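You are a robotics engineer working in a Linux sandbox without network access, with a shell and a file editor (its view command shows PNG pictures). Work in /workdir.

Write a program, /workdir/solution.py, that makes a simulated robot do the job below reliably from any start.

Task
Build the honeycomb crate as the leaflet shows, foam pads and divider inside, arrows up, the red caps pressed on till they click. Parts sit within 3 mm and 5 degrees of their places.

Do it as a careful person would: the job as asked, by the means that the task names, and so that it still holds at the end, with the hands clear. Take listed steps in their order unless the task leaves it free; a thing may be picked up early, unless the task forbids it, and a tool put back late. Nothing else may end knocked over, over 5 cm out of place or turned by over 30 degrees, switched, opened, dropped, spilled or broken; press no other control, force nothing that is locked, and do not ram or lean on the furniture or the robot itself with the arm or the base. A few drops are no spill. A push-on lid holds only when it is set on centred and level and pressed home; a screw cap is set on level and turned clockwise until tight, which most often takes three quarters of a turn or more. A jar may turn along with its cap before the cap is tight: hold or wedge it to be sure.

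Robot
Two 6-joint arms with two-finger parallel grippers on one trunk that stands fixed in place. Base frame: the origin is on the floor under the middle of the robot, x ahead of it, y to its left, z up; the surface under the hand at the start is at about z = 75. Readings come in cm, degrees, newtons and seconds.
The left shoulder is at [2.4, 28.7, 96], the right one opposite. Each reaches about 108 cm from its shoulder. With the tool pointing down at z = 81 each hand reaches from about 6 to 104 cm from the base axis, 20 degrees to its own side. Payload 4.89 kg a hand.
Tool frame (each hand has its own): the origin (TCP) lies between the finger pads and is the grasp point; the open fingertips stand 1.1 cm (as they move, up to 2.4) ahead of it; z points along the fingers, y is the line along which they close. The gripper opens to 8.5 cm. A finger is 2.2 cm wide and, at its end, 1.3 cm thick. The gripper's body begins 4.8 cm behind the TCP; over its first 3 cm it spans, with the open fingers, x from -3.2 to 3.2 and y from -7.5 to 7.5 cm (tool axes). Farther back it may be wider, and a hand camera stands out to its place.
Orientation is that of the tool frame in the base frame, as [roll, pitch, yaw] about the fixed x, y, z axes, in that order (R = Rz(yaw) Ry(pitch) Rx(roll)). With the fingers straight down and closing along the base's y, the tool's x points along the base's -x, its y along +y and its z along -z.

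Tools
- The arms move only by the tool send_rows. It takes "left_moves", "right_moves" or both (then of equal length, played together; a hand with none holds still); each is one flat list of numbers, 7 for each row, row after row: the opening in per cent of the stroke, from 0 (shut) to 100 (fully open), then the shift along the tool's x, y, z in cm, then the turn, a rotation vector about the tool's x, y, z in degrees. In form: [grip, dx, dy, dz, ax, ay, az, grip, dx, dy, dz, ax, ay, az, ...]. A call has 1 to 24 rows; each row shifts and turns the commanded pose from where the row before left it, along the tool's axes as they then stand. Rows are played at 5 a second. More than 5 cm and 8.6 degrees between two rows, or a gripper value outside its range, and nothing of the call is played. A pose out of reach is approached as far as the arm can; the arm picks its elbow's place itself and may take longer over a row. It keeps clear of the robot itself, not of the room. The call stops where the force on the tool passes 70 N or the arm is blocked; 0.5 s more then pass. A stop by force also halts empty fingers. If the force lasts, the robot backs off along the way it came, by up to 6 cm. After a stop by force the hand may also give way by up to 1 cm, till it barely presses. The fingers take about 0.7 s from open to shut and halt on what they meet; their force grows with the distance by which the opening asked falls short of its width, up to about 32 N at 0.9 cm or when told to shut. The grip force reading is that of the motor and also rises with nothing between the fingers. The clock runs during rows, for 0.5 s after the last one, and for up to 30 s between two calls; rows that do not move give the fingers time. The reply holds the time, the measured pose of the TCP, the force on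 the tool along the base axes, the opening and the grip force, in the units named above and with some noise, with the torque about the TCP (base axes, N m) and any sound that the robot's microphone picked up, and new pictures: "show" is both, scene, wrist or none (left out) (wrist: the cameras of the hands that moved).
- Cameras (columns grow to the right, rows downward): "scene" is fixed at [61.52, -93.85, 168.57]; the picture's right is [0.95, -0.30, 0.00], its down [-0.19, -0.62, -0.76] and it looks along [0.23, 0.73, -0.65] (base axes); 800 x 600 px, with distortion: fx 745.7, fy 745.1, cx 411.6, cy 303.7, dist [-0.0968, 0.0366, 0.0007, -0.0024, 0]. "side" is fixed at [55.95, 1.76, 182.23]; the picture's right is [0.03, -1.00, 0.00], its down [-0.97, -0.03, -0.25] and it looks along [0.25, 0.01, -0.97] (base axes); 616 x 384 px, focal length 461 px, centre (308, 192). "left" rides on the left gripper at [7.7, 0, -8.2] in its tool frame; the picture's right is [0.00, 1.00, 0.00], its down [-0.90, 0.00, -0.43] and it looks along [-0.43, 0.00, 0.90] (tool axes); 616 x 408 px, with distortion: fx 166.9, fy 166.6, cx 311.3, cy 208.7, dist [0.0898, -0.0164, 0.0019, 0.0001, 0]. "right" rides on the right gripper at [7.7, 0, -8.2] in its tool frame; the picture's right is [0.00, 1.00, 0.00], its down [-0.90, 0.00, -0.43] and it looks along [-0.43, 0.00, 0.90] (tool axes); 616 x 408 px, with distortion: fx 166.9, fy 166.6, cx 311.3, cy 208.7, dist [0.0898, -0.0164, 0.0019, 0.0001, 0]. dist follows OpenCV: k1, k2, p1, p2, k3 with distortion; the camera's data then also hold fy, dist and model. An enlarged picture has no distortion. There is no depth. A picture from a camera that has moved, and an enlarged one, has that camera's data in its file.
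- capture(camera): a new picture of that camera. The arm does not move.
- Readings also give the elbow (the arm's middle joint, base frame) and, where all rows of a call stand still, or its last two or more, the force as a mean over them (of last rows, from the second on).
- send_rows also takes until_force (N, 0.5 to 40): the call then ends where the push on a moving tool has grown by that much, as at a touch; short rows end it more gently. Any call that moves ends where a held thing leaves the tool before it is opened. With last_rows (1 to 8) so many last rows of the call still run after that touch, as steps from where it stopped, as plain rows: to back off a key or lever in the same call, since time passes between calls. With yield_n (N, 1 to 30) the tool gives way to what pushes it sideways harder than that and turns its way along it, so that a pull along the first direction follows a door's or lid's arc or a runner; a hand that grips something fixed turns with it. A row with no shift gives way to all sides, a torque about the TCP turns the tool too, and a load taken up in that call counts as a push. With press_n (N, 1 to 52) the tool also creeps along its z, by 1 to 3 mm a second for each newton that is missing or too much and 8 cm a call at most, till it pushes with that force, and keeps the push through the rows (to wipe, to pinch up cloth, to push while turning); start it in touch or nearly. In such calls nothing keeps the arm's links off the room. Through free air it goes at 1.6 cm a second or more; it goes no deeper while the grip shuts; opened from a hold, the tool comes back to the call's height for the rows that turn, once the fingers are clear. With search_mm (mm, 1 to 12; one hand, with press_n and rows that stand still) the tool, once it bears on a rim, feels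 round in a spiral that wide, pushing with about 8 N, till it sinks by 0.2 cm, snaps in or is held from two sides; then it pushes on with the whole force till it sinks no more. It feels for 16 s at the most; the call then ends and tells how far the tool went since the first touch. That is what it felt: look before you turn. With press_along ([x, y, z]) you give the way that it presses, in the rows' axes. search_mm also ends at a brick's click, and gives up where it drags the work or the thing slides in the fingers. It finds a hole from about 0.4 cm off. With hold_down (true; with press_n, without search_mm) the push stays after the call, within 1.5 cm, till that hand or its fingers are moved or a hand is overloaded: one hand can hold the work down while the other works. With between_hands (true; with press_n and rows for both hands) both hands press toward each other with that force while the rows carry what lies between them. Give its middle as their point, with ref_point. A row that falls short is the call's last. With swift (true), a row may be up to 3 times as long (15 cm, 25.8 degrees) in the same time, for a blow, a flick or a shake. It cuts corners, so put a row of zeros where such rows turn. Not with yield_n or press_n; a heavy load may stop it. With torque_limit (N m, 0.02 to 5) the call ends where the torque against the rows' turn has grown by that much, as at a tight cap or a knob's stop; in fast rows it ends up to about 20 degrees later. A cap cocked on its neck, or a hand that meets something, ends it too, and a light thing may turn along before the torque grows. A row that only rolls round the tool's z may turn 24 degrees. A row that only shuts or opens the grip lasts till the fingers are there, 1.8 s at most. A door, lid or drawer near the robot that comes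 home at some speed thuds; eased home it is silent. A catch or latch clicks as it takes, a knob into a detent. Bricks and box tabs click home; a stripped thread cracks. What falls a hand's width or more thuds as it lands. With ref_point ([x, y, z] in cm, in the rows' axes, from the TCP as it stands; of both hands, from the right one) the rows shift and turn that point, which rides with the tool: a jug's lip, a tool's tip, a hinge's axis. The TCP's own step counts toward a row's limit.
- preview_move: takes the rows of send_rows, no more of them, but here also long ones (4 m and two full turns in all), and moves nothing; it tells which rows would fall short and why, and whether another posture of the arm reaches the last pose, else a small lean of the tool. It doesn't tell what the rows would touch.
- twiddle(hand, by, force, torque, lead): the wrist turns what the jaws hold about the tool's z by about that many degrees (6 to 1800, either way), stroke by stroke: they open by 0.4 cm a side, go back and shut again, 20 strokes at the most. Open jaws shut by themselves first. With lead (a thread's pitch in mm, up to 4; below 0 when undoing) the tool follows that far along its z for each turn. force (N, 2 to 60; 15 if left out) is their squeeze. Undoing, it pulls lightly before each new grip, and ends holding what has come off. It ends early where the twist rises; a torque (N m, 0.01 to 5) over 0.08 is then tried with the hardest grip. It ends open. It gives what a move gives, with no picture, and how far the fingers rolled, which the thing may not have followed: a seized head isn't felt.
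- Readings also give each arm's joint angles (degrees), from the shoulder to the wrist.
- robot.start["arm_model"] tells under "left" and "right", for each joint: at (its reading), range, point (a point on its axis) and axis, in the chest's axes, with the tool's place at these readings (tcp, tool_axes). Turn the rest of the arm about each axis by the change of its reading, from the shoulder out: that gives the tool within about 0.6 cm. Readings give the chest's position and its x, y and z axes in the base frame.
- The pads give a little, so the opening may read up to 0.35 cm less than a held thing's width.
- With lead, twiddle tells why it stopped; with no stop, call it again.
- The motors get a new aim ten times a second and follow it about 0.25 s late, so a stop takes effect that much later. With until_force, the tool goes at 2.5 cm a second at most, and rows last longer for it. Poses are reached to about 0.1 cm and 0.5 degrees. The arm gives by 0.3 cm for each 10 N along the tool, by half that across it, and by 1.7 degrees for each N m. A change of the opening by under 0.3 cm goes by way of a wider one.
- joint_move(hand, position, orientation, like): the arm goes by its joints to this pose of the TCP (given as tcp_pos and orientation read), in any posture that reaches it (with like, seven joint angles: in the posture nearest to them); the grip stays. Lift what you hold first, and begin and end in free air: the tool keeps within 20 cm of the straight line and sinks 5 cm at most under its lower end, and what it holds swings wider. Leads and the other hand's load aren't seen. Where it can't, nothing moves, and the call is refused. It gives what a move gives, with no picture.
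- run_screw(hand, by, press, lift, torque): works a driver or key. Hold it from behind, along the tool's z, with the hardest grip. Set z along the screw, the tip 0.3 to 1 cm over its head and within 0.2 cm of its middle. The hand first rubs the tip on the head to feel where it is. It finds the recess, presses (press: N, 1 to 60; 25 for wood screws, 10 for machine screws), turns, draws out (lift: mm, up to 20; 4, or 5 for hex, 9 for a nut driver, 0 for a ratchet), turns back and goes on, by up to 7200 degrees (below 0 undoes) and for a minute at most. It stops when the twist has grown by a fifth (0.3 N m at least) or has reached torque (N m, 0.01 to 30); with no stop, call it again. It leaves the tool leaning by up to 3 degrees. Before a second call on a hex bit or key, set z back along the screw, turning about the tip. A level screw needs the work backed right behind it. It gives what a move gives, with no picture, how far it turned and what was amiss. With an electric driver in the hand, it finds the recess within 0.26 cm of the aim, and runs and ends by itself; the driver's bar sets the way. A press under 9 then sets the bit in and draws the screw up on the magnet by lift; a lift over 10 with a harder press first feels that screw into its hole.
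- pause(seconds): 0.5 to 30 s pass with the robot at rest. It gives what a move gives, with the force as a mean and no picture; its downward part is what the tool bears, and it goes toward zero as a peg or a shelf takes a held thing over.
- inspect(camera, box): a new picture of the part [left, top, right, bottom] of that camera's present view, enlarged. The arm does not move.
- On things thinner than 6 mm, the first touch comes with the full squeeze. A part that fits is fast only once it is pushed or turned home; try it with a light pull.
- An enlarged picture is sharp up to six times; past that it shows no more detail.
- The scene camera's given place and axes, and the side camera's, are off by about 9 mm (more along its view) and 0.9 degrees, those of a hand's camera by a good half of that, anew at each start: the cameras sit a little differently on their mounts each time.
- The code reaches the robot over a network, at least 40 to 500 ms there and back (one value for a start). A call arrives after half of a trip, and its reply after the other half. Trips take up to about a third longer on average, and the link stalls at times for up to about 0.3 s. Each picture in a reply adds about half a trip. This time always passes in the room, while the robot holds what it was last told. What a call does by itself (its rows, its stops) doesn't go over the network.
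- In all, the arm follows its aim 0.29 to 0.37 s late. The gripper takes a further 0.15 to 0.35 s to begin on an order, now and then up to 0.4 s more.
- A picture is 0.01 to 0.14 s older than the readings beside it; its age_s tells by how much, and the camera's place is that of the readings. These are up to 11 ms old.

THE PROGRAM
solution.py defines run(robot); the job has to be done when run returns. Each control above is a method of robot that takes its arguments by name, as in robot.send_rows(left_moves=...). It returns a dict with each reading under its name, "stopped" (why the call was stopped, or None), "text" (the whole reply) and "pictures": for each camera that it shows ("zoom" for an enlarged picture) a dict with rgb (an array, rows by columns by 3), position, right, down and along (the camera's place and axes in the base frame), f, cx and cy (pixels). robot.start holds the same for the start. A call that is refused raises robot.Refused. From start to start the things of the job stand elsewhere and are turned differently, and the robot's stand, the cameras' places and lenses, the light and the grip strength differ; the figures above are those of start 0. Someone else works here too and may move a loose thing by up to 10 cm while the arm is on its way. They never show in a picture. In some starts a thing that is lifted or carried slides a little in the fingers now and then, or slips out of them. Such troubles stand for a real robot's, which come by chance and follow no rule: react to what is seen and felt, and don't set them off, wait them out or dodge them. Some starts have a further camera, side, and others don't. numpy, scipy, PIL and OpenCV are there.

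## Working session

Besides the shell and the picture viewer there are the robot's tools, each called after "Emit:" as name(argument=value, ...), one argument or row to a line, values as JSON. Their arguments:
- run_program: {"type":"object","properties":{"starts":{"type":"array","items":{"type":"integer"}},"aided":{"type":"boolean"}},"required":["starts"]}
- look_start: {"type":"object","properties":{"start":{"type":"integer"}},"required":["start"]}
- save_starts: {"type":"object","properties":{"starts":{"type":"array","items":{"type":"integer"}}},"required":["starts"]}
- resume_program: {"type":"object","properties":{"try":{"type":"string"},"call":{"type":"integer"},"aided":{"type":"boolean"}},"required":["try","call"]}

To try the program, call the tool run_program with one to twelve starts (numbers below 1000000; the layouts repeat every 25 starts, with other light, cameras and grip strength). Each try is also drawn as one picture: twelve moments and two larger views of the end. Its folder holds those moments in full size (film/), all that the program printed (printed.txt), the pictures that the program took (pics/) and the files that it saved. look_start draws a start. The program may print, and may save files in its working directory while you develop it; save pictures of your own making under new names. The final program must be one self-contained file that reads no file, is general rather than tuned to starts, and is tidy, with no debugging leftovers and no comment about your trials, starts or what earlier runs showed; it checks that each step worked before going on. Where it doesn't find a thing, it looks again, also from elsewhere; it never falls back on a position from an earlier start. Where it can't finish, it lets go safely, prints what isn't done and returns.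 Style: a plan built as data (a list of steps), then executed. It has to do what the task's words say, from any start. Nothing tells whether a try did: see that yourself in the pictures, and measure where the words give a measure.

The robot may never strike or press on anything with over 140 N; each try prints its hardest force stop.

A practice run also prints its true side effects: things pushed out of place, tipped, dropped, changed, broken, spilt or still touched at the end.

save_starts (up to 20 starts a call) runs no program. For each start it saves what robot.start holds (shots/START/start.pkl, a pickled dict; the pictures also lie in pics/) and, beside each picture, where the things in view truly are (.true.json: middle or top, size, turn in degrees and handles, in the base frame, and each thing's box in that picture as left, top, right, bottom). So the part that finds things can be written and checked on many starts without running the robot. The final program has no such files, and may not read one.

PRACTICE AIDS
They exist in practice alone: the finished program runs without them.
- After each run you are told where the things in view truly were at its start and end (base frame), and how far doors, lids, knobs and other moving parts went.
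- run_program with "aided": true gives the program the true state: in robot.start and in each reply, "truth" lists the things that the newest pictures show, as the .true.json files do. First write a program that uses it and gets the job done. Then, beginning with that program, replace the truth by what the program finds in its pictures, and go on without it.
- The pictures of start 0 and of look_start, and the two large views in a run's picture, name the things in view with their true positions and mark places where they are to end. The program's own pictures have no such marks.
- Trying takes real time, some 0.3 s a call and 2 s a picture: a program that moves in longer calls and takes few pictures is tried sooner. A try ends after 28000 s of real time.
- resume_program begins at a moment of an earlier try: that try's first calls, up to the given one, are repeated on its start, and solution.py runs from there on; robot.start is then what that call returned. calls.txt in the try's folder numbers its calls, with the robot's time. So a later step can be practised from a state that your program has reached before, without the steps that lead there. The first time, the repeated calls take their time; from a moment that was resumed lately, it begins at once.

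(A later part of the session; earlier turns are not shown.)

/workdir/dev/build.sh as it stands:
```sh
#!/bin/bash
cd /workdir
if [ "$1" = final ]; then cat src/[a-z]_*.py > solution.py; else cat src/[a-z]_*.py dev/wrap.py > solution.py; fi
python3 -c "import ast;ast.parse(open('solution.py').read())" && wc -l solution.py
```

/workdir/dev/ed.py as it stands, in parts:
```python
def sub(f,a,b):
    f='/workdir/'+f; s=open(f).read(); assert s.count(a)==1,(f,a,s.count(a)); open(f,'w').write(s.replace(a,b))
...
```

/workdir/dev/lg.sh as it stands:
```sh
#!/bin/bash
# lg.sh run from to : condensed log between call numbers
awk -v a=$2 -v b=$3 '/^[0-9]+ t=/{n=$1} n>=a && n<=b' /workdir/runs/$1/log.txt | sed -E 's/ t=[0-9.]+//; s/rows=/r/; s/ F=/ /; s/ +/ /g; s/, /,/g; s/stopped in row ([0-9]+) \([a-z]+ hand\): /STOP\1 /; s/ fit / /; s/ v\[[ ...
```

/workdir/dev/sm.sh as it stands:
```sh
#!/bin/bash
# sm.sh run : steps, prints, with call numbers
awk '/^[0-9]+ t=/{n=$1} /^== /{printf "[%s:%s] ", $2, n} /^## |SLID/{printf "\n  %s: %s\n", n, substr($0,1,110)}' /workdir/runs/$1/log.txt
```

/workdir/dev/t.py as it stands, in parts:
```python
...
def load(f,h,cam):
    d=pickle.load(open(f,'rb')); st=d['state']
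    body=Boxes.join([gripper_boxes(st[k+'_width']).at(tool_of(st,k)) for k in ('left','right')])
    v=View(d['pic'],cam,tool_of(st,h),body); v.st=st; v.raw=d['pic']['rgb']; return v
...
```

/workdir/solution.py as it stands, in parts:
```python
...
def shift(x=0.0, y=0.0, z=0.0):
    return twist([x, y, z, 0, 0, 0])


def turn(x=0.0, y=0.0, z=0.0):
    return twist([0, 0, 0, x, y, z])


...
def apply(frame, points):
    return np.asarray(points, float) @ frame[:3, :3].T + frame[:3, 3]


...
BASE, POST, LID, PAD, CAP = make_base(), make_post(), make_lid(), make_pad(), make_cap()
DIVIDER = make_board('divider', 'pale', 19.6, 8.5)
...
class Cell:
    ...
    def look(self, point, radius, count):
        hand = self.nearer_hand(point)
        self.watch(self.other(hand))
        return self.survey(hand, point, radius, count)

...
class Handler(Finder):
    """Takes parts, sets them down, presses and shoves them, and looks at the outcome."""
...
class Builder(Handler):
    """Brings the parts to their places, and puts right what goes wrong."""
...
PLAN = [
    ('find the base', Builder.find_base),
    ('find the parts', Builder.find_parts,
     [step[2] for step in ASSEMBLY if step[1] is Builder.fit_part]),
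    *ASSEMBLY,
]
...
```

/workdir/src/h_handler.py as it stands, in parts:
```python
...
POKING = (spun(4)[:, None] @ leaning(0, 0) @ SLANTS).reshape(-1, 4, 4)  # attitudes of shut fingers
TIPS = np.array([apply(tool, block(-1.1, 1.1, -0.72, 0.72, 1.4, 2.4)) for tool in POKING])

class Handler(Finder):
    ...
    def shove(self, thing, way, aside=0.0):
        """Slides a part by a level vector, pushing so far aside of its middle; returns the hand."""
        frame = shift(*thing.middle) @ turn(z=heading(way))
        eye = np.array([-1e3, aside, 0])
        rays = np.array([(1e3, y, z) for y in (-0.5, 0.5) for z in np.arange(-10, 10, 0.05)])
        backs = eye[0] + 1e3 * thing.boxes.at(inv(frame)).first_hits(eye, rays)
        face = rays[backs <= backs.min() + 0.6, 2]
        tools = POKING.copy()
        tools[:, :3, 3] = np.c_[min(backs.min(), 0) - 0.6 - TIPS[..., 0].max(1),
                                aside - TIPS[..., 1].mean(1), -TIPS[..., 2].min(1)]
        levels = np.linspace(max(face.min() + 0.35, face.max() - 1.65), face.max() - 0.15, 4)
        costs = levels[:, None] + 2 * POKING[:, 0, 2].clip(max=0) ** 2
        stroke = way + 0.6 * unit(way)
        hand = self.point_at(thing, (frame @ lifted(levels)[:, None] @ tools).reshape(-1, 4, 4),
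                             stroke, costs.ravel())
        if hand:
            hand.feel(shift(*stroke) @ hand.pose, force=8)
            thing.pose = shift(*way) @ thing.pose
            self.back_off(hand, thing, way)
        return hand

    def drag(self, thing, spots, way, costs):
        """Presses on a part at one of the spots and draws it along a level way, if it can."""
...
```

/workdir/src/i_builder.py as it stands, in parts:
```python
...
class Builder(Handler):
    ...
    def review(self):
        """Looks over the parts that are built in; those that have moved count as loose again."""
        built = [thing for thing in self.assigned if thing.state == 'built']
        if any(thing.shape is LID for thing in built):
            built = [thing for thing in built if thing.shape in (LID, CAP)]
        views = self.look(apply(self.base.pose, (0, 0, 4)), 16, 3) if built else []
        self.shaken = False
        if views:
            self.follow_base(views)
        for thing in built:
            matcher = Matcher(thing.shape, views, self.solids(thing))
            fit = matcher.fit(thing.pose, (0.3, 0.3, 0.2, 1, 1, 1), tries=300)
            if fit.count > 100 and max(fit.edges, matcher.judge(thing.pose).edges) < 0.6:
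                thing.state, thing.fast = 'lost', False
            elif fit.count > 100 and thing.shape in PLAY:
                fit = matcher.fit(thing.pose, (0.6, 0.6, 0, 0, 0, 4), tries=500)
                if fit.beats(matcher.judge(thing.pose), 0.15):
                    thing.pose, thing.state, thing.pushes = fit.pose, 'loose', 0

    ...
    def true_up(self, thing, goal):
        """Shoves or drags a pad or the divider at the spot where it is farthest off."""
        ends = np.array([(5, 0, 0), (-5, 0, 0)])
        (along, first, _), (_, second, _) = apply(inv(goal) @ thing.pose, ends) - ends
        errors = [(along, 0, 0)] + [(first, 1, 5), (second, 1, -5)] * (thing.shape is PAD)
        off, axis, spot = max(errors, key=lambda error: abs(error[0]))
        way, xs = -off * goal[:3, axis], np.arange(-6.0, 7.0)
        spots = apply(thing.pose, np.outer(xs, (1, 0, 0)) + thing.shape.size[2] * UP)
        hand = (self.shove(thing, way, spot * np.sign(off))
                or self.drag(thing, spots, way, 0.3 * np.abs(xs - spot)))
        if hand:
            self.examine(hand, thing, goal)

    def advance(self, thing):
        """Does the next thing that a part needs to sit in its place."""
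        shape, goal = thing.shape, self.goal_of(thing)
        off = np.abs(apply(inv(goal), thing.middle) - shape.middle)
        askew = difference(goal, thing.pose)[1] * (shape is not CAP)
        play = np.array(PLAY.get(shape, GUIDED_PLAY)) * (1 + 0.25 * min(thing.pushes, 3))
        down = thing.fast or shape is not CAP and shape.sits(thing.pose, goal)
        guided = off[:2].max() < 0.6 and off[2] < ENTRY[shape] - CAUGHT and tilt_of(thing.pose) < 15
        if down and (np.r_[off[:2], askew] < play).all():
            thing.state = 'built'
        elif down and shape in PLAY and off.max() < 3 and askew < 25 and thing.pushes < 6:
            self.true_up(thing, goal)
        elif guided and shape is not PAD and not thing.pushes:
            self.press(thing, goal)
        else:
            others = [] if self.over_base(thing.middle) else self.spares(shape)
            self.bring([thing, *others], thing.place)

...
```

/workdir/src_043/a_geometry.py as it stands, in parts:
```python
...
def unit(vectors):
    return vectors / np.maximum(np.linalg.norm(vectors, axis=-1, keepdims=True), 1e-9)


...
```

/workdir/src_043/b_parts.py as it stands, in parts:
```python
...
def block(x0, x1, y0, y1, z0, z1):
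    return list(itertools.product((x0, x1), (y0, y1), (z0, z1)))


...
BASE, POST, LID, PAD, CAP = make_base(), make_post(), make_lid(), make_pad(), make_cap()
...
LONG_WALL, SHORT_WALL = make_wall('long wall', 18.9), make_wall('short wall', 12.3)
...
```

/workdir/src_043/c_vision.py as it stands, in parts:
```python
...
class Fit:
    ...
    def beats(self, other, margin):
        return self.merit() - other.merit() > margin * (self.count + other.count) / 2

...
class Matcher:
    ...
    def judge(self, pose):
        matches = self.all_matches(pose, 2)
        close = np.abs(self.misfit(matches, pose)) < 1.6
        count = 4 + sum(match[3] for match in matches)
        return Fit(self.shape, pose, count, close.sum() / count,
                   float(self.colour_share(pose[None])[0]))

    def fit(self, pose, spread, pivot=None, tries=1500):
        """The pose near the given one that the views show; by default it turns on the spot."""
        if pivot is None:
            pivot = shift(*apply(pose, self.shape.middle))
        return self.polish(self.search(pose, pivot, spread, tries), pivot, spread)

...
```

```bash
cd /workdir; python3 - <<'E'
exec(open('dev/ed.py').read())
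sub('src/h_handler.py',"block(-1.1, 1.1, -0.72, 0.72, 1.4, 2.4)) for tool in POKING])","block(-1.1, 1.1, -1.1, 1.1, 1.4, 2.4)) for tool in POKING])")
sub('src/h_handler.py',"min(backs.min(), 0) - 0.6 - TIPS","min(backs.min(), 0) - 0.4 - TIPS")
sub('src/h_handler.py',"stroke = way + 0.6 * unit(way)\n","stroke = way + 0.4 * unit(way)\n")
sub('src/i_builder.py',"""                if fit.beats(matcher.judge(thing.pose), 0.15):
""","""                if fit.sure and not walled or fit.beats(matcher.judge(thing.pose), 0.15):
""")
sub('src/i_builder.py',"""        if any(thing.shape is LID for thing in built):
""","""        walled = any(thing.shape is LONG_WALL for thing in self.assigned)
        if any(thing.shape is LID for thing in built):
""")
E
python3 dev/tk.py 044_start128 690 1029 'short wall' | cut -c1-120 | head -70
```

```text
691 TRUE [66.4, -24.5, 80.8] tilt 0 yaw -90.0
691 TRUE [69.7, -24.5, 80.8] tilt 0 yaw -90.0
695 r r1 u [69.62,-21.62,85.37] [179.8,-10.4,-90.4] w0.99 [-0.2  0.8  2.6] 
700 r r1 u [75.4,-10.41,104.88] [179.5,-10.8,-63.0] w0.02 [-0.6 -0.6  0.6] 
700 ## DROP short wall row 12
700 ## the short wall slipped out of the fingers; trying again
703 TRUE [71.9, -18.6, 77.5] tilt 90 yaw -89.0
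734 r r1 u [66.46,-26.9,85.31] [-179.9,-9.9,90.3] w1.0 [-0.4  0.3 -0.2] 
740 TRUE [74.8, 14.3, 97.8] tilt 0 yaw 180.0
754 r r4 u8 [73.0,14.33,89.82] [-180.0,-9.8,0.0] w1.0 [-0.5  1.1  1. ] STOP
755 r r1 u [73.16,14.31,89.82] [-180.0,-9.8,0.0] w2.01 [-0.4  0.5 -0.9] 
757 TRUE [75.4, 14.3, 85.3] tilt 0 yaw -180.0
769 TRUE [71.9, -15.1, 77.5] tilt 90 yaw -89.0
797 r r11 u8 [69.57,-15.2,79.64] [179.4,0.0,-89.5] w0.0 [-2.1 -0.9  0.2] STOP
802 TRUE [75.7, -15.0, 77.3] tilt 90 yaw -88.0
836 r r11 u8 [69.71,-15.06,79.79] [179.2,0.2,-90.3] w0.0 [-1.5 -1.  -0.2] STOP
867 r r21 u8 [80.94,-14.8,79.74] [-179.3,-0.1,-87.1] w0.0 [ 2.2 -1.4 -0.2] STOP
872 TRUE [74.9, -14.7, 77.3] tilt 90 yaw -90.0
874 TRUE [75.4, 14.3, 85.3] tilt 0 yaw -180.0
899 r r4 u3 [74.84,-14.78,80.36] [179.9,-0.4,-134.9] w0.0 [-0.1  0.5  0.7] STOP
900 r r16 u12 [75.5,-15.4,80.4] [179.9,-0.4,-134.9] w0.0 [ 0.1 -0.5  2.3] STOP
905 TRUE [75.2, -15.0, 77.3] tilt 90 yaw -90.0
935 r r4 u3 [75.75,-15.32,80.4] [-179.8,-0.2,-135.0] w0.01 [-1.4 -1.1  0.7] STOP
936 r r24 u12 [67.39,-23.63,80.1] [-179.8,-0.1,-135.0] w0.01 [-0.1  0.1 -0.2] 
937 r r1 u12 [67.1,-23.94,79.93] [-179.8,-0.1,-135.0] w0.01 [-0.2  0.7 -0.2] 
942 TRUE [74.1, -16.5, 77.5] tilt 90 yaw -90.0
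977 TRUE [74.1, -15.0, 77.5] tilt 90 yaw -90.0
980 TRUE [75.4, 14.3, 85.3] tilt 0 yaw -180.0
1009 r r1 u [70.12,-11.9,79.48] [133.9,1.1,90.4] w2.0 [-1.1  0.9  4.9] 
1010 r r13 u15 [71.53,-11.88,85.19] [134.2,1.0,90.7] w0.99 [0.7 0.3 0.2] 
1014 TRUE [75.5, -6.5, 97.8] tilt 3 yaw 0.0
1027 r r3 u8 [72.23,-6.49,91.44] [-179.0,-2.4,-180.0] w0.99 [-0.6 -0.1  1.1] STOP
1028 r r1 u [72.22,-6.49,91.44] [-179.0,-2.5,-180.0] w2.01 [-1.1  0.9 -0.7] 
```

```bash
cd /workdir; cat > dev/offs.py <<'E'

# ---- practice harness: sets pads and divider down off their places, stops after the first check
_WALL=2000; _NP=6; _R={}
_lower0=Handler.lower
def _lower(self,hand,goal,entry,floor):
    r=_R.setdefault('r',np.random.default_rng(int(abs(self.link.robot.start['left_tcp_pos'][0]*1000+self.link.robot.start['right_tcp_pos'][1]*77777))))
    s=hand.load.thing.shape
    if s is DIVIDER: goal=goal@shift(r.choice([-1,1])*r.uniform(0.2,0.6))
    if s is PAD: goal=goal@shift(r.uniform(-.4,.4),r.uniform(-.3,.3))@turn(z=r.uniform(-2,2))
    return _lower0(self,hand,goal,entry,floor)
Handler.lower=_lower
def _script(robot):
    b=Builder(robot)
    for title,action,*args in PLAN:
        action(b,*args)
        if title=='look over the crate': break
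    b.look(apply(b.base.pose,(0,0,4)),16,2)
E
awk 'length>100' src/*.py; dev/build.sh; cat dev/offs.py >> solution.py; python3 -c "import solution"
```

```text
2715 solution.py
```

Emit:
run_program(
  starts=[140,141,142,143,144,145,146,147],
  aided=true,
)

```text
start 140: the program ran to its end; ended at 645 s after 320 calls; force stops 0; side effects: none; picture: runs/045_start140/film.png
truly, at the start (base frame, cm): corner post middle [90.5, -16.0, 82.1], turned -90.0 degrees; corner post middle [90.5, -20.0, 82.1], turned 0.0 degrees; corner post middle [89.5, -25.0, 82.1], turned 90.0 degrees; corner post middle [89.5, -31.0, 82.1], turned 180.0 degrees; short wall middle [66.4, -24.5, 80.8], turned -90.0 degrees; short wall middle [69.7, -24.5, 80.8], turned -90.0 degrees; white divider middle [73.0, -24.5, 80.0], turned -90.0 degrees; long wall middle [76.3, -24.5, 80.8], turned -90.0 degrees; long wall middle [79.6, -24.5, 80.8], turned -90.0 degrees; foam pad middle [89.3, 28.2, 76.0], turned -87.0 degrees; foam pad middle [96.6, 29.1, 76.0], turned -91.0 degrees; crate lid middle [73.7, 36.8, 77.2], turned -82.0 degrees; corner cap middle [94.3, 16.3, 75.9], turned -9.0 degrees; corner cap middle [90.8, 11.2, 75.9], turned 4.0 degrees; corner cap middle [90.0, -0.6, 75.9], turned 0.0 degrees; corner cap middle [96.8, -0.3, 75.9], turned 33.0 degrees
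truly, at the end (base frame, cm): corner post middle [81.7, 13.9, 86.6], turned -180.0 degrees; corner post middle [68.5, -6.0, 86.6], turned 1.0 degrees; corner post middle [81.9, -5.9, 86.6], turned 90.0 degrees; corner post middle [68.4, 13.8, 86.6], turned -90.0 degrees; short wall middle [66.4, -24.5, 80.8], turned -90.0 degrees; short wall middle [69.7, -24.5, 80.8], turned -90.0 degrees; white divider middle [75.1, 3.8, 84.5], turned -90.0 degrees; long wall middle [76.3, -24.5, 80.8], turned -90.0 degrees; long wall middle [79.6, -24.5, 80.8], turned -90.0 degrees; foam pad middle [78.8, 3.9, 81.3], turned -91.0 degrees; foam pad middle [71.5, 4.0, 81.3], turned -89.0 degrees; crate lid middle [70.2, 41.7, 77.2], turned -82.0 degrees; corner cap middle [88.2, 35.0, 75.9], turned -23.0 degrees; corner cap middle [89.2, 28.0, 75.9], turned -6.0 degrees; corner cap middle [95.2, 26.0, 75.9], turned 3.0 degrees; corner cap middle [93.3, 40.0, 75.9], turned 68.0 degrees
calls 320 pictures 94 cpu 74 clock 644.3 wall 489 threads 2

start 141: the program ran to its end; ended at 724 s after 343 calls; force stops 0; side effects: none; picture: runs/045_start141/film.png
truly, at the start (base frame, cm): corner post middle [90.5, -16.0, 82.1], turned -90.0 degrees; corner post middle [90.5, -20.0, 82.1], turned 0.0 degrees; corner post middle [89.5, -25.0, 82.1], turned 90.0 degrees; corner post middle [89.5, -31.0, 82.1], turned 180.0 degrees; short wall middle [66.4, -24.5, 80.8], turned -90.0 degrees; short wall middle [69.7, -24.5, 80.8], turned -90.0 degrees; white divider middle [73.0, -24.5, 80.0], turned -90.0 degrees; long wall middle [76.3, -24.5, 80.8], turned -90.0 degrees; long wall middle [79.6, -24.5, 80.8], turned -90.0 degrees; foam pad middle [88.8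, 32.0, 76.0], turned -83.0 degrees; foam pad middle [97.0, 31.0, 76.0], turned -90.0 degrees; crate lid middle [72.1, 34.1, 77.2], turned -90.0 degrees; corner cap middle [90.1, 12.0, 75.9], turned 20.0 degrees; corner cap middle [95.9, 5.9, 75.9], turned -19.0 degrees; corner cap middle [91.6, -0.5, 75.9], turned -2.0 degrees; corner cap middle [91.3, -6.3, 75.9], turned -15.0 degrees
truly, at the end (base frame, cm): corner post middle [81.9, 14.0, 86.6], turned 180.0 degrees; corner post middle [68.5, -5.9, 86.6], turned 0.0 degrees; corner post middle [81.8, -6.0, 86.6], turned 90.0 degrees; corner post middle [68.6, 13.9, 86.6], turned -90.0 degrees; short wall middle [66.4, -24.5, 80.8], turned -90.0 degrees; short wall middle [69.7, -24.5, 80.8], turned -90.0 degrees; white divider middle [75.2, 3.9, 84.5], turned -90.0 degrees; long wall middle [76.3, -24.5, 80.8], turned -90.0 degrees; long wall middle [79.6, -24.5, 80.8], turned -90.0 degrees; foam pad middle [78.8, 4.0, 81.3], turned -90.0 degrees; foam pad middle [71.7, 4.1, 81.3], turned -89.0 degrees; crate lid middle [72.1, 34.1, 77.2], turned -90.0 degrees; corner cap middle [89.0, 38.0, 75.9], turned 16.0 degrees; corner cap middle [86.2, 32.0, 75.9], turned -32.0 degrees; corner cap middle [91.1, 27.9, 75.9], turned -5.0 degrees; corner cap middle [95.1, 35.0, 75.9], turned -19.0 degrees
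the cap is not where it was; trying again
calls 343 pictures 103 cpu 97 clock 723.8 wall 528 threads 2

start 142: the program ran to its end; ended at 785 s after 355 calls; force stops 0; side effects: none; picture: runs/045_start142/film.png
truly, at the start (base frame, cm): corner post middle [90.5, -16.0, 82.1], turned -90.0 degrees; corner post middle [90.5, -20.0, 82.1], turned 0.0 degrees; corner post middle [89.5, -25.0, 82.1], turned 90.0 degrees; corner post middle [89.5, -31.0, 82.1], turned 180.0 degrees; short wall middle [66.4, -24.5, 80.8], turned -90.0 degrees; short wall middle [69.7, -24.5, 80.8], turned -90.0 degrees; white divider middle [73.0, -24.5, 80.0], turned -90.0 degrees; long wall middle [76.3, -24.5, 80.8], turned -90.0 degrees; long wall middle [79.6, -24.5, 80.8], turned -90.0 degrees; foam pad middle [89.2, 28.9, 76.0], turned -97.0 degrees; foam pad middle [97.8, 31.8, 76.0], turned -100.0 degrees; crate lid middle [73.6, 34.3, 77.2], turned -85.0 degrees; corner cap middle [92.0, 14.1, 75.9], turned -1.0 degrees; corner cap middle [93.8, 7.5, 75.9], turned -25.0 degrees; corner cap middle [93.4, 1.6, 75.9], turned 24.0 degrees; corner cap middle [90.1, -4.8, 75.9], turned -26.0 degrees
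truly, at the end (base frame, cm): corner post middle [81.7, 14.1, 86.6], turned -180.0 degrees; corner post middle [68.5, -5.9, 86.6], turned 0.0 degrees; corner post middle [81.8, -5.8, 86.6], turned 90.0 degrees; corner post middle [68.4, 14.0, 86.6], turned -90.0 degrees; short wall middle [66.4, -24.5, 80.8], turned -90.0 degrees; short wall middle [69.7, -24.5, 80.8], turned -90.0 degrees; white divider middle [75.1, 4.0, 84.5], turned -90.0 degrees; long wall middle [76.3, -24.5, 80.8], turned -90.0 degrees; long wall middle [79.6, -24.5, 80.8], turned -90.0 degrees; foam pad middle [78.8, 4.1, 81.3], turned -90.0 degrees; foam pad middle [71.4, 4.1, 81.3], turned -89.0 degrees; crate lid middle [73.6, 34.3, 77.2], turned -85.0 degrees; corner cap middle [88.1, 38.0, 75.9], turned -12.0 degrees; corner cap middle [89.1, 28.0, 75.9], turned -34.0 degrees; corner cap middle [93.1, 42.0, 75.9], turned 79.0 degrees; corner cap middle [93.0, 34.0, 75.9], turned -20.0 degrees
the pad is not where it was; trying again
calls 355 pictures 109 cpu 114 clock 784.7 wall 583 threads 2

start 143: the program ran to its end; ended at 905 s after 399 calls; force stops 0; side effects: none; picture: runs/045_start143/film.png
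truly, at the start (base frame, cm): corner post middle [90.5, -16.0, 82.1], turned -90.0 degrees; corner post middle [90.5, -20.0, 82.1], turned 0.0 degrees; corner post middle [89.5, -25.0, 82.1], turned 90.0 degrees; corner post middle [89.5, -31.0, 82.1], turned 180.0 degrees; short wall middle [66.4, -24.5, 80.8], turned -90.0 degrees; short wall middle [69.7, -24.5, 80.8], turned -90.0 degrees; white divider middle [73.0, -24.5, 80.0], turned -90.0 degrees; long wall middle [76.3, -24.5, 80.8], turned -90.0 degrees; long wall middle [79.6, -24.5, 80.8], turned -90.0 degrees; foam pad middle [87.9, 28.0, 76.0], turned -77.0 degrees; foam pad middle [97.7, 28.9, 76.0], turned -86.0 degrees; crate lid middle [72.8, 34.4, 77.2], turned -91.0 degrees; corner cap middle [89.8, 16.3, 75.9], turned 3.0 degrees; corner cap middle [90.1, 10.1, 75.9], turned 25.0 degrees; corner cap middle [92.3, 0.5, 75.9], turned 0.0 degrees; corner cap middle [89.9, -5.7, 75.9], turned -16.0 degrees
truly, at the end (base frame, cm): corner post middle [81.8, 14.1, 86.6], turned -180.0 degrees; corner post middle [68.6, -5.8, 86.6], turned 0.0 degrees; corner post middle [81.8, -5.8, 86.6], turned 90.0 degrees; corner post middle [68.6, 14.0, 86.6], turned -89.0 degrees; short wall middle [66.4, -24.5, 80.8], turned -90.0 degrees; short wall middle [69.7, -24.5, 80.8], turned -90.0 degrees; white divider middle [75.2, 4.1, 84.5], turned -90.0 degrees; long wall middle [76.3, -24.5, 80.8], turned -90.0 degrees; long wall middle [79.6, -24.5, 80.8], turned -90.0 degrees; foam pad middle [78.8, 4.1, 81.3], turned -91.0 degrees; foam pad middle [71.6, 4.2, 81.3], turned -88.0 degrees; crate lid middle [72.8, 34.4, 77.2], turned -91.0 degrees; corner cap middle [87.1, 35.0, 75.9], turned -10.0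 degrees; corner cap middle [87.1, 28.0, 75.9], turned 16.0 degrees; corner cap middle [92.1, 38.9, 75.9], turned 26.0 degrees; corner cap middle [94.2, 29.0, 75.9], turned -9.0 degrees
calls 399 pictures 118 cpu 90 clock 904.3 wall 594 threads 2

start 144: the program ran to its end; ended at 646 s after 328 calls; force stops 0; side effects: none; picture: runs/045_start144/film.png
truly, at the start (base frame, cm): corner post middle [90.5, -16.0, 82.1], turned -90.0 degrees; corner post middle [90.5, -20.0, 82.1], turned 0.0 degrees; corner post middle [89.5, -25.0, 82.1], turned 90.0 degrees; corner post middle [89.5, -31.0, 82.1], turned 180.0 degrees; short wall middle [66.4, -24.5, 80.8], turned -90.0 degrees; short wall middle [69.7, -24.5, 80.8], turned -90.0 degrees; white divider middle [73.0, -24.5, 80.0], turned -90.0 degrees; long wall middle [76.3, -24.5, 80.8], turned -90.0 degrees; long wall middle [79.6, -24.5, 80.8], turned -90.0 degrees; foam pad middle [89.5, 31.0, 76.0], turned -82.0 degrees; foam pad middle [97.7, 31.9, 76.0], turned -89.0 degrees; crate lid middle [74.3, 35.2, 77.2], turned -92.0 degrees; corner cap middle [92.8, 16.8, 75.9], turned -39.0 degrees; corner cap middle [95.5, 11.1, 75.9], turned -13.0 degrees; corner cap middle [93.3, 5.6, 75.9], turned -3.0 degrees; corner cap middle [98.7, 5.0, 75.9], turned -6.0 degrees
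truly, at the end (base frame, cm): corner post middle [81.8, 14.0, 86.6], turned -178.0 degrees; corner post middle [68.6, -6.1, 86.6], turned 1.0 degrees; corner post middle [82.0, -5.9, 86.6], turned 90.0 degrees; corner post middle [68.5, 13.9, 86.6], turned -89.0 degrees; short wall middle [66.4, -24.5, 80.8], turned -90.0 degrees; short wall middle [69.7, -24.5, 80.8], turned -90.0 degrees; white divider middle [75.2, 4.0, 84.5], turned -89.0 degrees; long wall middle [76.3, -24.5, 80.8], turned -90.0 degrees; long wall middle [79.6, -24.5, 80.8], turned -90.0 degrees; foam pad middle [79.0, 4.0, 81.3], turned -90.0 degrees; foam pad middle [71.4, 4.1, 81.3], turned -91.0 degrees; crate lid middle [74.3, 35.2, 77.2], turned -92.0 degrees; corner cap middle [88.2, 31.9, 75.9], turned -53.0 degrees; corner cap middle [91.2, 37.0, 75.9], turned 7.0 degrees; corner cap middle [92.1, 27.0, 75.9], turned -10.0 degrees; corner cap middle [95.2, 42.9, 75.9], turned 46.0 degrees
calls 328 pictures 92 cpu 73 clock 646.3 wall 487 threads 2

start 145: the program ran to its end; ended at 688 s after 345 calls; force stops 0; side effects: none; picture: runs/045_start145/film.png
truly, at the start (base frame, cm): corner post middle [90.5, -16.0, 82.1], turned -90.0 degrees; corner post middle [90.5, -20.0, 82.1], turned 0.0 degrees; corner post middle [89.5, -25.0, 82.1], turned 90.0 degrees; corner post middle [89.5, -31.0, 82.1], turned 180.0 degrees; short wall middle [66.4, -24.5, 80.8], turned -90.0 degrees; short wall middle [69.7, -24.5, 80.8], turned -90.0 degrees; white divider middle [73.0, -24.5, 80.0], turned -90.0 degrees; long wall middle [76.3, -24.5, 80.8], turned -90.0 degrees; long wall middle [79.6, -24.5, 80.8], turned -90.0 degrees; foam pad middle [90.7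, 32.6, 76.0], turned -90.0 degrees; foam pad middle [97.8, 33.4, 76.0], turned -93.0 degrees; crate lid middle [74.8, 34.5, 77.2], turned -85.0 degrees; corner cap middle [90.8, 13.3, 75.9], turned 9.0 degrees; corner cap middle [91.3, 6.2, 75.9], turned -26.0 degrees; corner cap middle [95.3, 0.5, 75.9], turned 11.0 degrees; corner cap middle [92.6, -7.9, 75.9], turned 38.0 degrees
truly, at the end (base frame, cm): corner post middle [81.8, 14.0, 86.6], turned -180.0 degrees; corner post middle [68.5, -5.9, 86.6], turned 1.0 degrees; corner post middle [81.7, -5.9, 86.6], turned 90.0 degrees; corner post middle [68.5, 14.0, 86.6], turned -90.0 degrees; short wall middle [66.4, -24.5, 80.8], turned -90.0 degrees; short wall middle [69.7, -24.5, 80.8], turned -90.0 degrees; white divider middle [75.1, 4.0, 84.5], turned -90.0 degrees; long wall middle [76.3, -24.5, 80.8], turned -90.0 degrees; long wall middle [79.6, -24.5, 80.8], turned -90.0 degrees; foam pad middle [78.9, 4.1, 81.3], turned -91.0 degrees; foam pad middle [71.3, 4.2, 81.3], turned -90.0 degrees; crate lid middle [74.8, 34.5, 77.2], turned -85.0 degrees; corner cap middle [95.7, 28.9, 75.9], turned 0.0 degrees; corner cap middle [89.3, 28.1, 75.9], turned -33.0 degrees; corner cap middle [93.1, 40.0, 75.9], turned 65.0 degrees; corner cap middle [95.1, 33.1, 75.9], turned 47.0 degrees
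calls 345 pictures 92 cpu 73 clock 687.9 wall 508 threads 2

start 146: the program ran to its end; ended at 1817 s after 841 calls; force stops 0; side effects: none; picture: runs/045_start146/film.png
truly, at the start (base frame, cm): corner post middle [90.5, -16.0, 82.1], turned -90.0 degrees; corner post middle [90.5, -20.0, 82.1], turned 0.0 degrees; corner post middle [89.5, -25.0, 82.1], turned 90.0 degrees; corner post middle [89.5, -31.0, 82.1], turned 180.0 degrees; short wall middle [66.4, -24.5, 80.8], turned -90.0 degrees; short wall middle [69.7, -24.5, 80.8], turned -90.0 degrees; white divider middle [73.0, -24.5, 80.0], turned -90.0 degrees; long wall middle [76.3, -24.5, 80.8], turned -90.0 degrees; long wall middle [79.6, -24.5, 80.8], turned -90.0 degrees; foam pad middle [89.7, 35.8, 76.0], turned -94.0 degrees; foam pad middle [98.2, 33.2, 76.0], turned -89.0 degrees; crate lid middle [75.1, 38.1, 77.2], turned -87.0 degrees; corner cap middle [92.7, 19.4, 75.9], turned -9.0 degrees; corner cap middle [92.4, 8.9, 75.9], turned 23.0 degrees; corner cap middle [92.7, 2.6, 75.9], turned -21.0 degrees; corner cap middle [91.3, -7.9, 75.9], turned 25.0 degrees
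truly, at the end (base frame, cm): 
  #195 left [94.53, 25.12, 80.27] [-0.5  0.4  0.7] stopped in row 17 (left hand): the held thing left the tool; the comma []
the cap slipped out of the fingers; trying again
the cap is not where it was left; trying again
the cap is not where it was; trying again
Traceback (most recent call last):
  File "solution.py", line 2710, in run
    try: globals().get('_script',_run)(_Robot(robot))
         ~~~~~~~~~~~~~~~~~~~~~~~~~~~~~^^^^^^^^^^^^^^^
  File "solution.py", line 2730, in _script
    action(b,*args)
    ~~~~~~^^^^^^^^^
  File "solution.py", line 2697, in go
    _D.step=k; _D.states.append(_state()); _D.log.write(f'== {k} {title}\n'); return action(*a)
                                                                                     ~~~~~~^^^^
  File "solution.py", line 2557, in check
    self.persist(lambda: False)
    ~~~~~~~~~~~~^^^^^^^^^^^^^^^
  File "solution.py", line 2526, in persist
    raise Trouble('too many attempts have failed')
<run_path>.Trouble: too many attempts have failed

calls 841 pictures 235 cpu 370 clock 1816.4 wall 1269 threads 2

start 147: the program ran to its end; ended at 728 s after 326 calls; force stops 0; side effects: none; picture: runs/045_start147/film.png
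truly, at the start (base frame, cm): corner post middle [90.5, -16.0, 82.1], turned -90.0 degrees; corner post middle [90.5, -20.0, 82.1], turned 0.0 degrees; corner post middle [89.5, -25.0, 82.1], turned 90.0 degrees; corner post middle [89.5, -31.0, 82.1], turned 180.0 degrees; short wall middle [66.4, -24.5, 80.8], turned -90.0 degrees; short wall middle [69.7, -24.5, 80.8], turned -90.0 degrees; white divider middle [73.0, -24.5, 80.0], turned -90.0 degrees; long wall middle [76.3, -24.5, 80.8], turned -90.0 degrees; long wall middle [79.6, -24.5, 80.8], turned -90.0 degrees; foam pad middle [89.5, 33.9, 76.0], turned -87.0 degrees; foam pad middle [97.0, 31.0, 76.0], turned -90.0 degrees; crate lid middle [73.8, 36.0, 77.2], turned -90.0 degrees; corner cap middle [91.0, 13.8, 75.9], turned 10.0 degrees; corner cap middle [93.6, 7.8, 75.9], turned 1.0 degrees; corner cap middle [95.7, 1.7, 75.9], turned -20.0 degrees; corner cap middle [94.2, -4.1, 75.9], turned -9.0 degrees
truly, at the end (base frame, cm): corner post middle [81.8, 14.0, 86.6], turned -179.0 degrees; corner post middle [68.6, -5.9, 86.6], turned 1.0 degrees; corner post middle [81.9, -5.9, 86.6], turned 91.0 degrees; corner post middle [68.5, 13.9, 86.6], turned -90.0 degrees; short wall middle [66.4, -24.5, 80.8], turned -90.0 degrees; short wall middle [69.7, -24.5, 80.8], turned -90.0 degrees; white divider middle [75.2, 4.1, 84.5], turned -90.0 degrees; long wall middle [76.3, -24.5, 80.8], turned -90.0 degrees; long wall middle [79.6, -24.5, 80.8], turned -90.0 degrees; foam pad middle [78.8, 4.2, 81.3], turned -90.0 degrees; foam pad middle [71.4, 4.0, 81.3], turned -88.0 degrees; crate lid middle [73.8, 36.0, 77.2], turned -90.0 degrees; corner cap middle [88.1, 33.9, 75.9], turned -2.0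 degrees; corner cap middle [88.2, 27.0, 75.9], turned -7.0 degrees; corner cap middle [91.1, 41.0, 75.9], turned 34.0 degrees; corner cap middle [95.1, 28.0, 75.9], turned -2.0 degrees
calls 326 pictures 92 cpu 72 clock 727.2 wall 506 threads 2
```

```bash
cd /workdir; dev/sm.sh 045_start146 | cut -c1-150 | head -30; n=$(awk '/^[0-9]+ t=/{n=$1} /^== 10/{print n}' runs/045_start146/log.txt); dev/lg.sh 045_start146 $n $((n+62)) | grep -E 'fit|r[0-9]+ (8|25|12|3) |^[0-9]+ [LR] r1 \[|##' | cut -c1-118 | head -50
```

```text
[0:] [1:32] [2:59] [3:85] [4:121] 
  195: ##   #195 left [94.53, 25.12, 80.27] [-0.5  0.4  0.7] stopped in row 17 (left hand): the held thing left the t

  195: ## the cap slipped out of the fingers; trying again

  258: ## the cap is not where it was left; trying again

  278: ## the cap is not where it was; trying again
[5:327] [6:353] 
  365:    hold post True 0.93 2.4 SLID
[7:374] [8:394] [9:417] [10:448] 
  839: ## Traceback (most recent call last):

  839: ## calls 841 pictures 235 cpu 370 clock 1816.4 wall 1269 threads 2
 fit231 divider [75.22 3.84 80.32 0. 0. 89.88] e=0.89 c=0.70 err [0.02 0.04 0.07] tilt 0.0/0
 fit232 divider [75.07 3.82 80.03 1.78 0.1 89.86] e=0.92 c=0.71 err [ 0. 0.03 -0.22] tilt 1.8/0
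 fit233 divider [75.15 3.83 80.3 1.03 0.06 89.78] e=0.89 c=0.80 err [0.03 0.03 0.05] tilt 1.0/0
454 L r1 [73.78,1.29,101.82] [179.8,23.7,-119.5] w=8.48 [ 0.4 0. -0.3] 
 fit234 base [75.17 3.94 80.32 0. 0. 89.71] e=0.97 c=0.89 
 fit235 pad [78.75 4.02 80.37 -0.98 0.53 91.19] e=0.97 c=0.97 err [0.03 0.03 0.05] tilt 1.1/0
 fit236 pad [78.74 4.02 80.32 0. 0. 91.29] e=0.97 c=0.97 err [ 0.04 0.02 -0.01] tilt 0.0/0
 fit237 pad [71.89 3.7 80.42 -4.11 0.45 89.26] e=0.95 c=0.97 err [0.02 0.01 0.1 ] tilt 4.1/0
 fit238 pad [71.81 3.71 80.32 0. 0. 89.18] e=0.94 c=0.97 err [ 0.01 0.01 -0.01] tilt 0.0/0
 fit239 post [ 67.93 14.7 80.29 -0.3 0.93 -88.85] e=0.92 c=0.80 err [-0.08 0.16 0.03] tilt 1.0/0
 fit240 post [ 82.42 14.44 80.39 -0.27 0.2 179.58] e=0.88 c=0.84 err [-0.05 -0.04 0.13] tilt 0.3/0
 fit241 post [67.92 -6.47 80.36 -0.03 -0.09 -0.44] e=0.87 c=0.56 err [-0.04 -0.02 0.11] tilt 0.1/0
 fit242 post [82.32 -6.64 80.36 -0.13 0.18 89.45] e=0.89 c=0.63 err [-0.04 0.04 0.11] tilt 0.2/0
 fit243 divider [75.26 3.84 80.16 -0.17 -0.19 89.47] e=0.97 c=0.81 err [ 0.05 0.02 -0.09] tilt 0.3/0
 fit244 divider [75.27 3.84 80.32 0. 0. 89.65] e=0.93 c=0.83 err [0.07 0.04 0.07] tilt 0.0/0
462 L r4 3 [71.34,8.74,84.89] [-179.8,-15.3,-179.6] w=0.05 [0.3 0.3 0.4] STOP3 the force on the tool changed by as muc
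463 L r1 12 [71.08,8.64,84.89] [-179.8,-15.1,-179.6] w=0.05 [1.8 1.4 4.8] 
 fit245 pad [71.58 3.68 80.32 0. 0. 89.41] e=0.83 c=0.95 err [-0.02 0.08 -0.01] tilt 0.0/0
 fit246 pad [71.6 3.72 80.3 -1.13 0.74 89.22] e=0.89 c=0.95 err [-0.01 0.14 -0.03] tilt 1.3/0
 fit247 pad [71.6 3.72 80.3 -1.11 0.74 89.22] e=0.89 c=0.95 err [-0.01 0.14 -0.03] tilt 1.3/0
473 R r2 8 [72.03,-6.38,84.34] [143.3,-13.8,-175.8] w=0.0 [ 0.3 0.4 -0.1] 
 fit248 pad [71.59 3.62 80.32 0. 0. 89.55] e=0.92 c=0.88 err [-0.01 0.02 -0.01] tilt 0.0/0
 fit249 pad [71.5 3.68 80.46 -0.22 -0.88 90.13] e=0.91 c=0.92 err [-0.11 0.06 0.13] tilt 0.9/0
 fit250 pad [71.58 3.66 80.33 -0.42 0.24 89.37] e=0.92 c=0.88 err [-0.02 0.07 0. ] tilt 0.5/0
482 R r2 8 [72.03,-6.44,84.54] [143.3,-13.8,-175.8] w=0.0 [-0.6 -0.8 -0.1] 
 fit251 pad [71.59 3.62 80.32 0. 0. 89.52] e=0.93 c=0.91 err [-0.01 0.02 -0.01] tilt 0.0/0
 fit252 pad [71.59 3.61 80.33 -0.42 -0.2 89.65] e=0.93 c=0.91 err [-0.02 0.01 0. ] tilt 0.5/0
 fit253 pad [71.59 3.61 80.33 -0.37 -0.21 89.66] e=0.93 c=0.91 err [-0.02 0.01 0. ] tilt 0.4/0
489 R r2 8 [72.06,-6.4,84.38] [143.3,-13.8,-175.8] w=0.0 [ 0.5 0.5 -0.5] 
 fit254 pad [71.59 3.62 80.32 0. 0. 89.55] e=0.92 c=0.88 err [-0.01 0.02 -0.01] tilt 0.0/0
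 fit255 pad [71.47 3.62 80.49 -0.38 -1.69 90.76] e=0.89 c=0.92 err [-0.14 -0. 0.17] tilt 1.7/0
 fit256 pad [71.58 3.67 80.34 -0.3 0.22 89.33] e=0.93 c=0.88 err [-0.03 0.08 0.01] tilt 0.4/0
498 R r2 8 [72.01,-6.38,84.37] [143.3,-13.8,-175.8] w=0.0 [ 0.6 -0.3 0.1] 
 fit257 pad [71.59 3.61 80.32 0. 0. 89.51] e=0.93 c=0.91 err [-0.01 0.01 -0.01] tilt 0.0/0
 fit258 pad [71.54 3.79 80.37 0.4 0.93 89.04] e=0.92 c=0.92 err [-0.05 0.2 0.05] tilt 1.0/0
 fit259 pad [71.6 3.6 80.31 -0.38 -0.07 89.56] e=0.93 c=0.91 err [-0.01 0. -0.02] tilt 0.4/0
507 L r4 3 [71.17,3.21,84.7] [-179.8,0.1,179.7] w=0.0 [-0.5 0.3 1.2] STOP4 the force on the tool changed by as much as
508 L r13 12 [64.87,3.27,84.86] [-179.9,0.3,179.8] w=0.0 [-1.4 2.2 8.5] 
```

```bash
cd /workdir; python3 dev/tk.py 045_start146 60 700 'foam pad' | grep -v -E ' r1 u \[' | cut -c1-118 | head -48; sed -i 's#runs/03\[5-9\]_\*.)+glob.glob(./workdir/runs/04\*#runs/045_*#' /tmp/sh.py; python3 /tmp/sh.py | sort -k3,3 -k9,9 -k7,7n | cut -c5-100
```

```text
60 TRUE [89.7, 35.8, 76.0] tilt 0 yaw -94.0
60 TRUE [98.2, 33.2, 76.0] tilt 0 yaw -89.0
75 TRUE [78.8, 4.2, 85.4] tilt 0 yaw -90.0
86 TRUE [78.8, 4.1, 81.3] tilt 0 yaw -89.0
97 TRUE [71.5, 4.0, 85.5] tilt 0 yaw -90.0
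102 l r3 u8 [71.37,3.82,83.45] [167.3,0.0,89.1] w4.97 [0.3 0.  1. ] STOP
105 TRUE [71.7, 3.8, 81.3] tilt 0 yaw -91.0
140 l r2 u4 [89.24,36.15,77.59] [-179.7,-4.7,-90.2] w2.76 [ 1.1 -1.1  1.3] STOP
161 l r2 u4 [90.11,29.19,77.71] [179.8,-9.9,-74.7] w2.8 [-0.1  0.3  0.7] STOP
183 l r2 u4 [92.73,40.64,77.83] [-180.0,14.9,-150.4] w2.82 [0.3 0.7 0.9] STOP
195 l r17 u [94.53,25.12,80.27] [180.0,20.4,134.8] w0.0 [-0.5  0.4  0.7] STOP
195 ## the cap slipped out of the fingers; trying again
237 l r2 u4 [94.78,22.72,77.89] [180.0,-19.7,30.4] w2.74 [0.3 0.2 0.5] STOP
254 l r2 u6 [95.42,16.16,79.26] [176.0,-58.7,62.9] w2.73 [ 0.5 -0.2  0.6] STOP
256 l r3 u4 [95.5,16.12,78.9] [177.7,-58.2,61.7] w2.73 [-0.2  0.3  0.2] STOP
258 ## the cap is not where it was left; trying again
278 ## the cap is not where it was; trying again
308 l r2 u4 [94.44,16.24,78.03] [-179.9,19.6,165.1] w2.8 [-0.2 -1.   0.9] STOP
325 l r2 u4 [95.52,22.96,77.79] [179.9,15.3,179.6] w2.78 [ 0.9 -0.3  0.2] STOP
351 r r3 u8 [68.11,14.01,89.42] [179.7,0.2,179.8] w3.08 [-0.5  0.2  0.2] STOP
415 r r3 u8 [81.72,-6.47,89.41] [180.0,-4.5,-89.8] w3.09 [-0.6  1.1  0.2] STOP
462 l r4 u3 [71.34,8.74,84.89] [-179.8,-15.3,-179.6] w0.05 [0.3 0.3 0.4] STOP
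463 l r1 u12 [71.08,8.64,84.89] [-179.8,-15.1,-179.6] w0.05 [1.8 1.4 4.8] 
507 l r4 u3 [71.17,3.21,84.7] [-179.8,0.1,179.7] w0.0 [-0.5  0.3  1.2] STOP
508 l r13 u12 [64.87,3.27,84.86] [-179.9,0.3,179.8] w0.0 [-1.4  2.2  8.5] 
512 TRUE [68.7, 3.6, 81.3] tilt 0 yaw -91.0
515 TRUE [78.7, 4.0, 81.3] tilt 0 yaw -89.0
546 TRUE [61.7, 3.7, 76.0] tilt 180 yaw -91.0
579 TRUE [61.9, 16.4, 76.0] tilt 180 yaw -91.0
614 TRUE [97.3, 7.0, 78.5] tilt 177 yaw -61.0
615 TRUE [78.7, 4.0, 81.3] tilt 0 yaw -89.0
619 l r2 u4 [94.56,11.32,78.31] [-175.1,-9.8,-58.2] w4.85 [-0.6  0.2  0.9] STOP
632 TRUE [97.2, 6.9, 78.4] tilt 180 yaw -60.0
638 l r2 u4 [94.16,12.27,78.41] [179.8,-14.7,-60.7] w4.8 [-1.1  0.6  1. ] STOP
641 TRUE [96.9, 7.3, 76.0] tilt 180 yaw -61.0
654 TRUE [97.1, 8.8, 78.5] tilt 179 yaw -60.0
655 TRUE [78.7, 4.0, 81.3] tilt 0 yaw -89.0
660 l r2 u4 [95.56,11.78,77.99] [-180.0,-24.7,-59.2] w4.79 [0.2 0.8 0.4] STOP
675 TRUE [97.4, 7.8, 78.4] tilt 180 yaw -60.0
679 l r2 u4 [94.25,12.9,78.28] [-172.9,-19.5,-60.8] w4.86 [0.8 0.7 0.6] STOP
682 TRUE [97.4, 8.1, 76.0] tilt 180 yaw -59.0
694 TRUE [97.3, 10.9, 78.6] tilt 180 yaw -60.0
695 TRUE [78.7, 4.0, 81.3] tilt 0 yaw -89.0
start147 301 divider gap 1.14 depth 1.42 |y.u| 1.0 z.u -0.00 moved 0.7 stroke 1.19 
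start145 328 divider gap 1.23 depth 1.43 |y.u| 1.0 z.u -0.00 moved 0.8 stroke 0.99 
start143 383 divider gap 1.20 depth 1.44 |y.u| 1.0 z.u +0.00 moved 0.6 stroke 0.81 
start144 311 divider gap 1.13 depth 1.45 |y.u| 1.0 z.u +0.00 moved 0.6 stroke 0.91 
start146 446 divider gap 1.23 depth 1.45 |y.u| 1.0 z.u +0.00 moved 0.6 stroke 0.86 
start141 318 divider gap 1.21 depth 1.47 |y.u| 1.0 z.u -0.00 moved 0.8 stroke 1.05 
start142 346 divider gap 1.20 depth 1.48 |y.u| 1.0 z.u +0.01 moved 0.41 stroke 0.63 
start147 317 divider gap 1.22 depth 1.50 |y.u| 1.0 z.u -0.00 moved 0.2 stroke 0.62 
start142 94 pad gap 1.05 depth 0.13 |y.u| 0.0 z.u +0.00 moved 0.2 stroke 0.73 
start142 102 pad gap 1.14 depth 1.51 |y.u| 0.0 z.u -0.00 moved 0.4 stroke 0.63 
start143 141 pad gap 1.14 depth 1.51 |y.u| 0.0 z.u +0.00 moved 0.3 stroke 0.69 
start144 86 pad gap 1.15 depth 1.58 |y.u| 0.0 z.u -0.00 moved 0.3 stroke 0.67 
start147 109 pad gap 1.11 depth 1.63 |y.u| 0.0 z.u +0.01 moved 0.2 stroke 0.66 
start144 118 pad gap 1.10 depth 1.52 |y.u| 0.1 z.u -0.00 moved 0.4 stroke 0.87 
start143 183 pad gap 1.18 depth 1.54 |y.u| 0.1 z.u -0.01 moved 0.3 stroke 0.76 
start140 114 pad gap 1.10 depth 1.57 |y.u| 0.1 z.u -0.00 moved 0.3 stroke 0.75 
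start145 122 pad gap 1.12 depth 1.64 |y.u| 0.1 z.u -0.00 moved 0.2 stroke 0.67 
start146 489 pad gap 0.62 depth -0.26 |y.u| 0.8 z.u +0.57 moved 0.0 stroke 0.78 
start146 498 pad gap 0.60 depth -0.25 |y.u| 0.8 z.u +0.57 moved 0.0 stroke 0.82 
start146 473 pad gap 0.60 depth -0.22 |y.u| 0.8 z.u +0.59 moved 0.0 stroke 0.76 
start143 176 pad gap 1.35 depth -0.28 |y.u| 0.9 z.u -0.42 moved 0.0 stroke 0.56 
start143 169 pad gap 1.14 depth -0.25 |y.u| 0.9 z.u -0.42 moved 0.0 stroke 0.69 
start146 119 pad gap 1.11 depth -0.20 |y.u| 0.9 z.u -0.41 moved 0.1 stroke 0.86 
start145 114 pad gap 1.12 depth 0.20 |y.u| 1.0 z.u -0.00 moved 0.3 stroke 0.78 
start142 154 pad gap 1.16 depth 1.47 |y.u| 1.0 z.u -0.00 moved 0.3 stroke 0.68 
```

```bash
cd /workdir; python3 - <<'E'
exec(open('dev/ed.py').read())
sub('src/h_handler.py',"""        costs = levels[:, None] + 2 * POKING[:, 0, 2].clip(max=0) ** 2
""","""        bears = levels[:, None] + np.ptp(TIPS[:, 1::2, 2], axis=1) < face.max()
        costs = np.where(bears, levels[:, None] + 2 * POKING[:, 0, 2].clip(max=0) ** 2, np.inf)
""")
sub('src/i_builder.py',"""        hand = (self.shove(thing, way, spot * np.sign(off))
                or self.drag(thing, spots, way, 0.3 * np.abs(xs - spot)))
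""","""        hand = (thing.pushes % 3 < 2 and self.shove(thing, way, spot * np.sign(off))
                or self.drag(thing, spots, way, 0.3 * np.abs(xs - spot)))
""")
sub('src/i_builder.py',"""        if down and (np.r_[off[:2], askew] < play).all():
""","""        obstinate = thing.pushes >= 6 and thing is self.assigned[-1]    # and not yet hemmed in
        if down and (np.r_[off[:2], askew] < play).all():
""")
sub('src/i_builder.py',"askew < 25 and thing.pushes < 6:","askew < 25 and not obstinate:")
E
awk 'length>100' src/*.py; sed -n '/def true_up/,/def persist/p' src/i_builder.py
```

```text
    def true_up(self, thing, goal):
        """Shoves or drags a pad or the divider at the spot where it is farthest off."""
        ends = np.array([(5, 0, 0), (-5, 0, 0)])
        (along, first, _), (_, second, _) = apply(inv(goal) @ thing.pose, ends) - ends
        errors = [(along, 0, 0)] + [(first, 1, 5), (second, 1, -5)] * (thing.shape is PAD)
        off, axis, spot = max(errors, key=lambda error: abs(error[0]))
        way, xs = -off * goal[:3, axis], np.arange(-6.0, 7.0)
        spots = apply(thing.pose, np.outer(xs, (1, 0, 0)) + thing.shape.size[2] * UP)
        hand = (thing.pushes % 3 < 2 and self.shove(thing, way, spot * np.sign(off))
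                or self.drag(thing, spots, way, 0.3 * np.abs(xs - spot)))
        if hand:
            self.examine(hand, thing, goal)

    def advance(self, thing):
        """Does the next thing that a part needs to sit in its place."""
        shape, goal = thing.shape, self.goal_of(thing)
        off = np.abs(apply(inv(goal), thing.middle) - shape.middle)
        askew = difference(goal, thing.pose)[1] * (shape is not CAP)
        play = np.array(PLAY.get(shape, GUIDED_PLAY)) * (1 + 0.25 * min(thing.pushes, 3))
        down = thing.fast or shape is not CAP and shape.sits(thing.pose, goal)
        guided = off[:2].max() < 0.6 and off[2] < ENTRY[shape] - CAUGHT and tilt_of(thing.pose) < 15
        obstinate = thing.pushes >= 6 and thing is self.assigned[-1]    # and not yet hemmed in
        if down and (np.r_[off[:2], askew] < play).all():
            thing.state = 'built'
        elif down and shape in PLAY and off.max() < 3 and askew < 25 and not obstinate:
            self.true_up(thing, goal)
        elif guided and shape is not PAD and not thing.pushes:
            self.press(thing, goal)
        else:
            others = [] if self.over_base(thing.middle) else self.spares(shape)
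            self.bring([thing, *others], thing.place)

    def persist(self, next_move):
```

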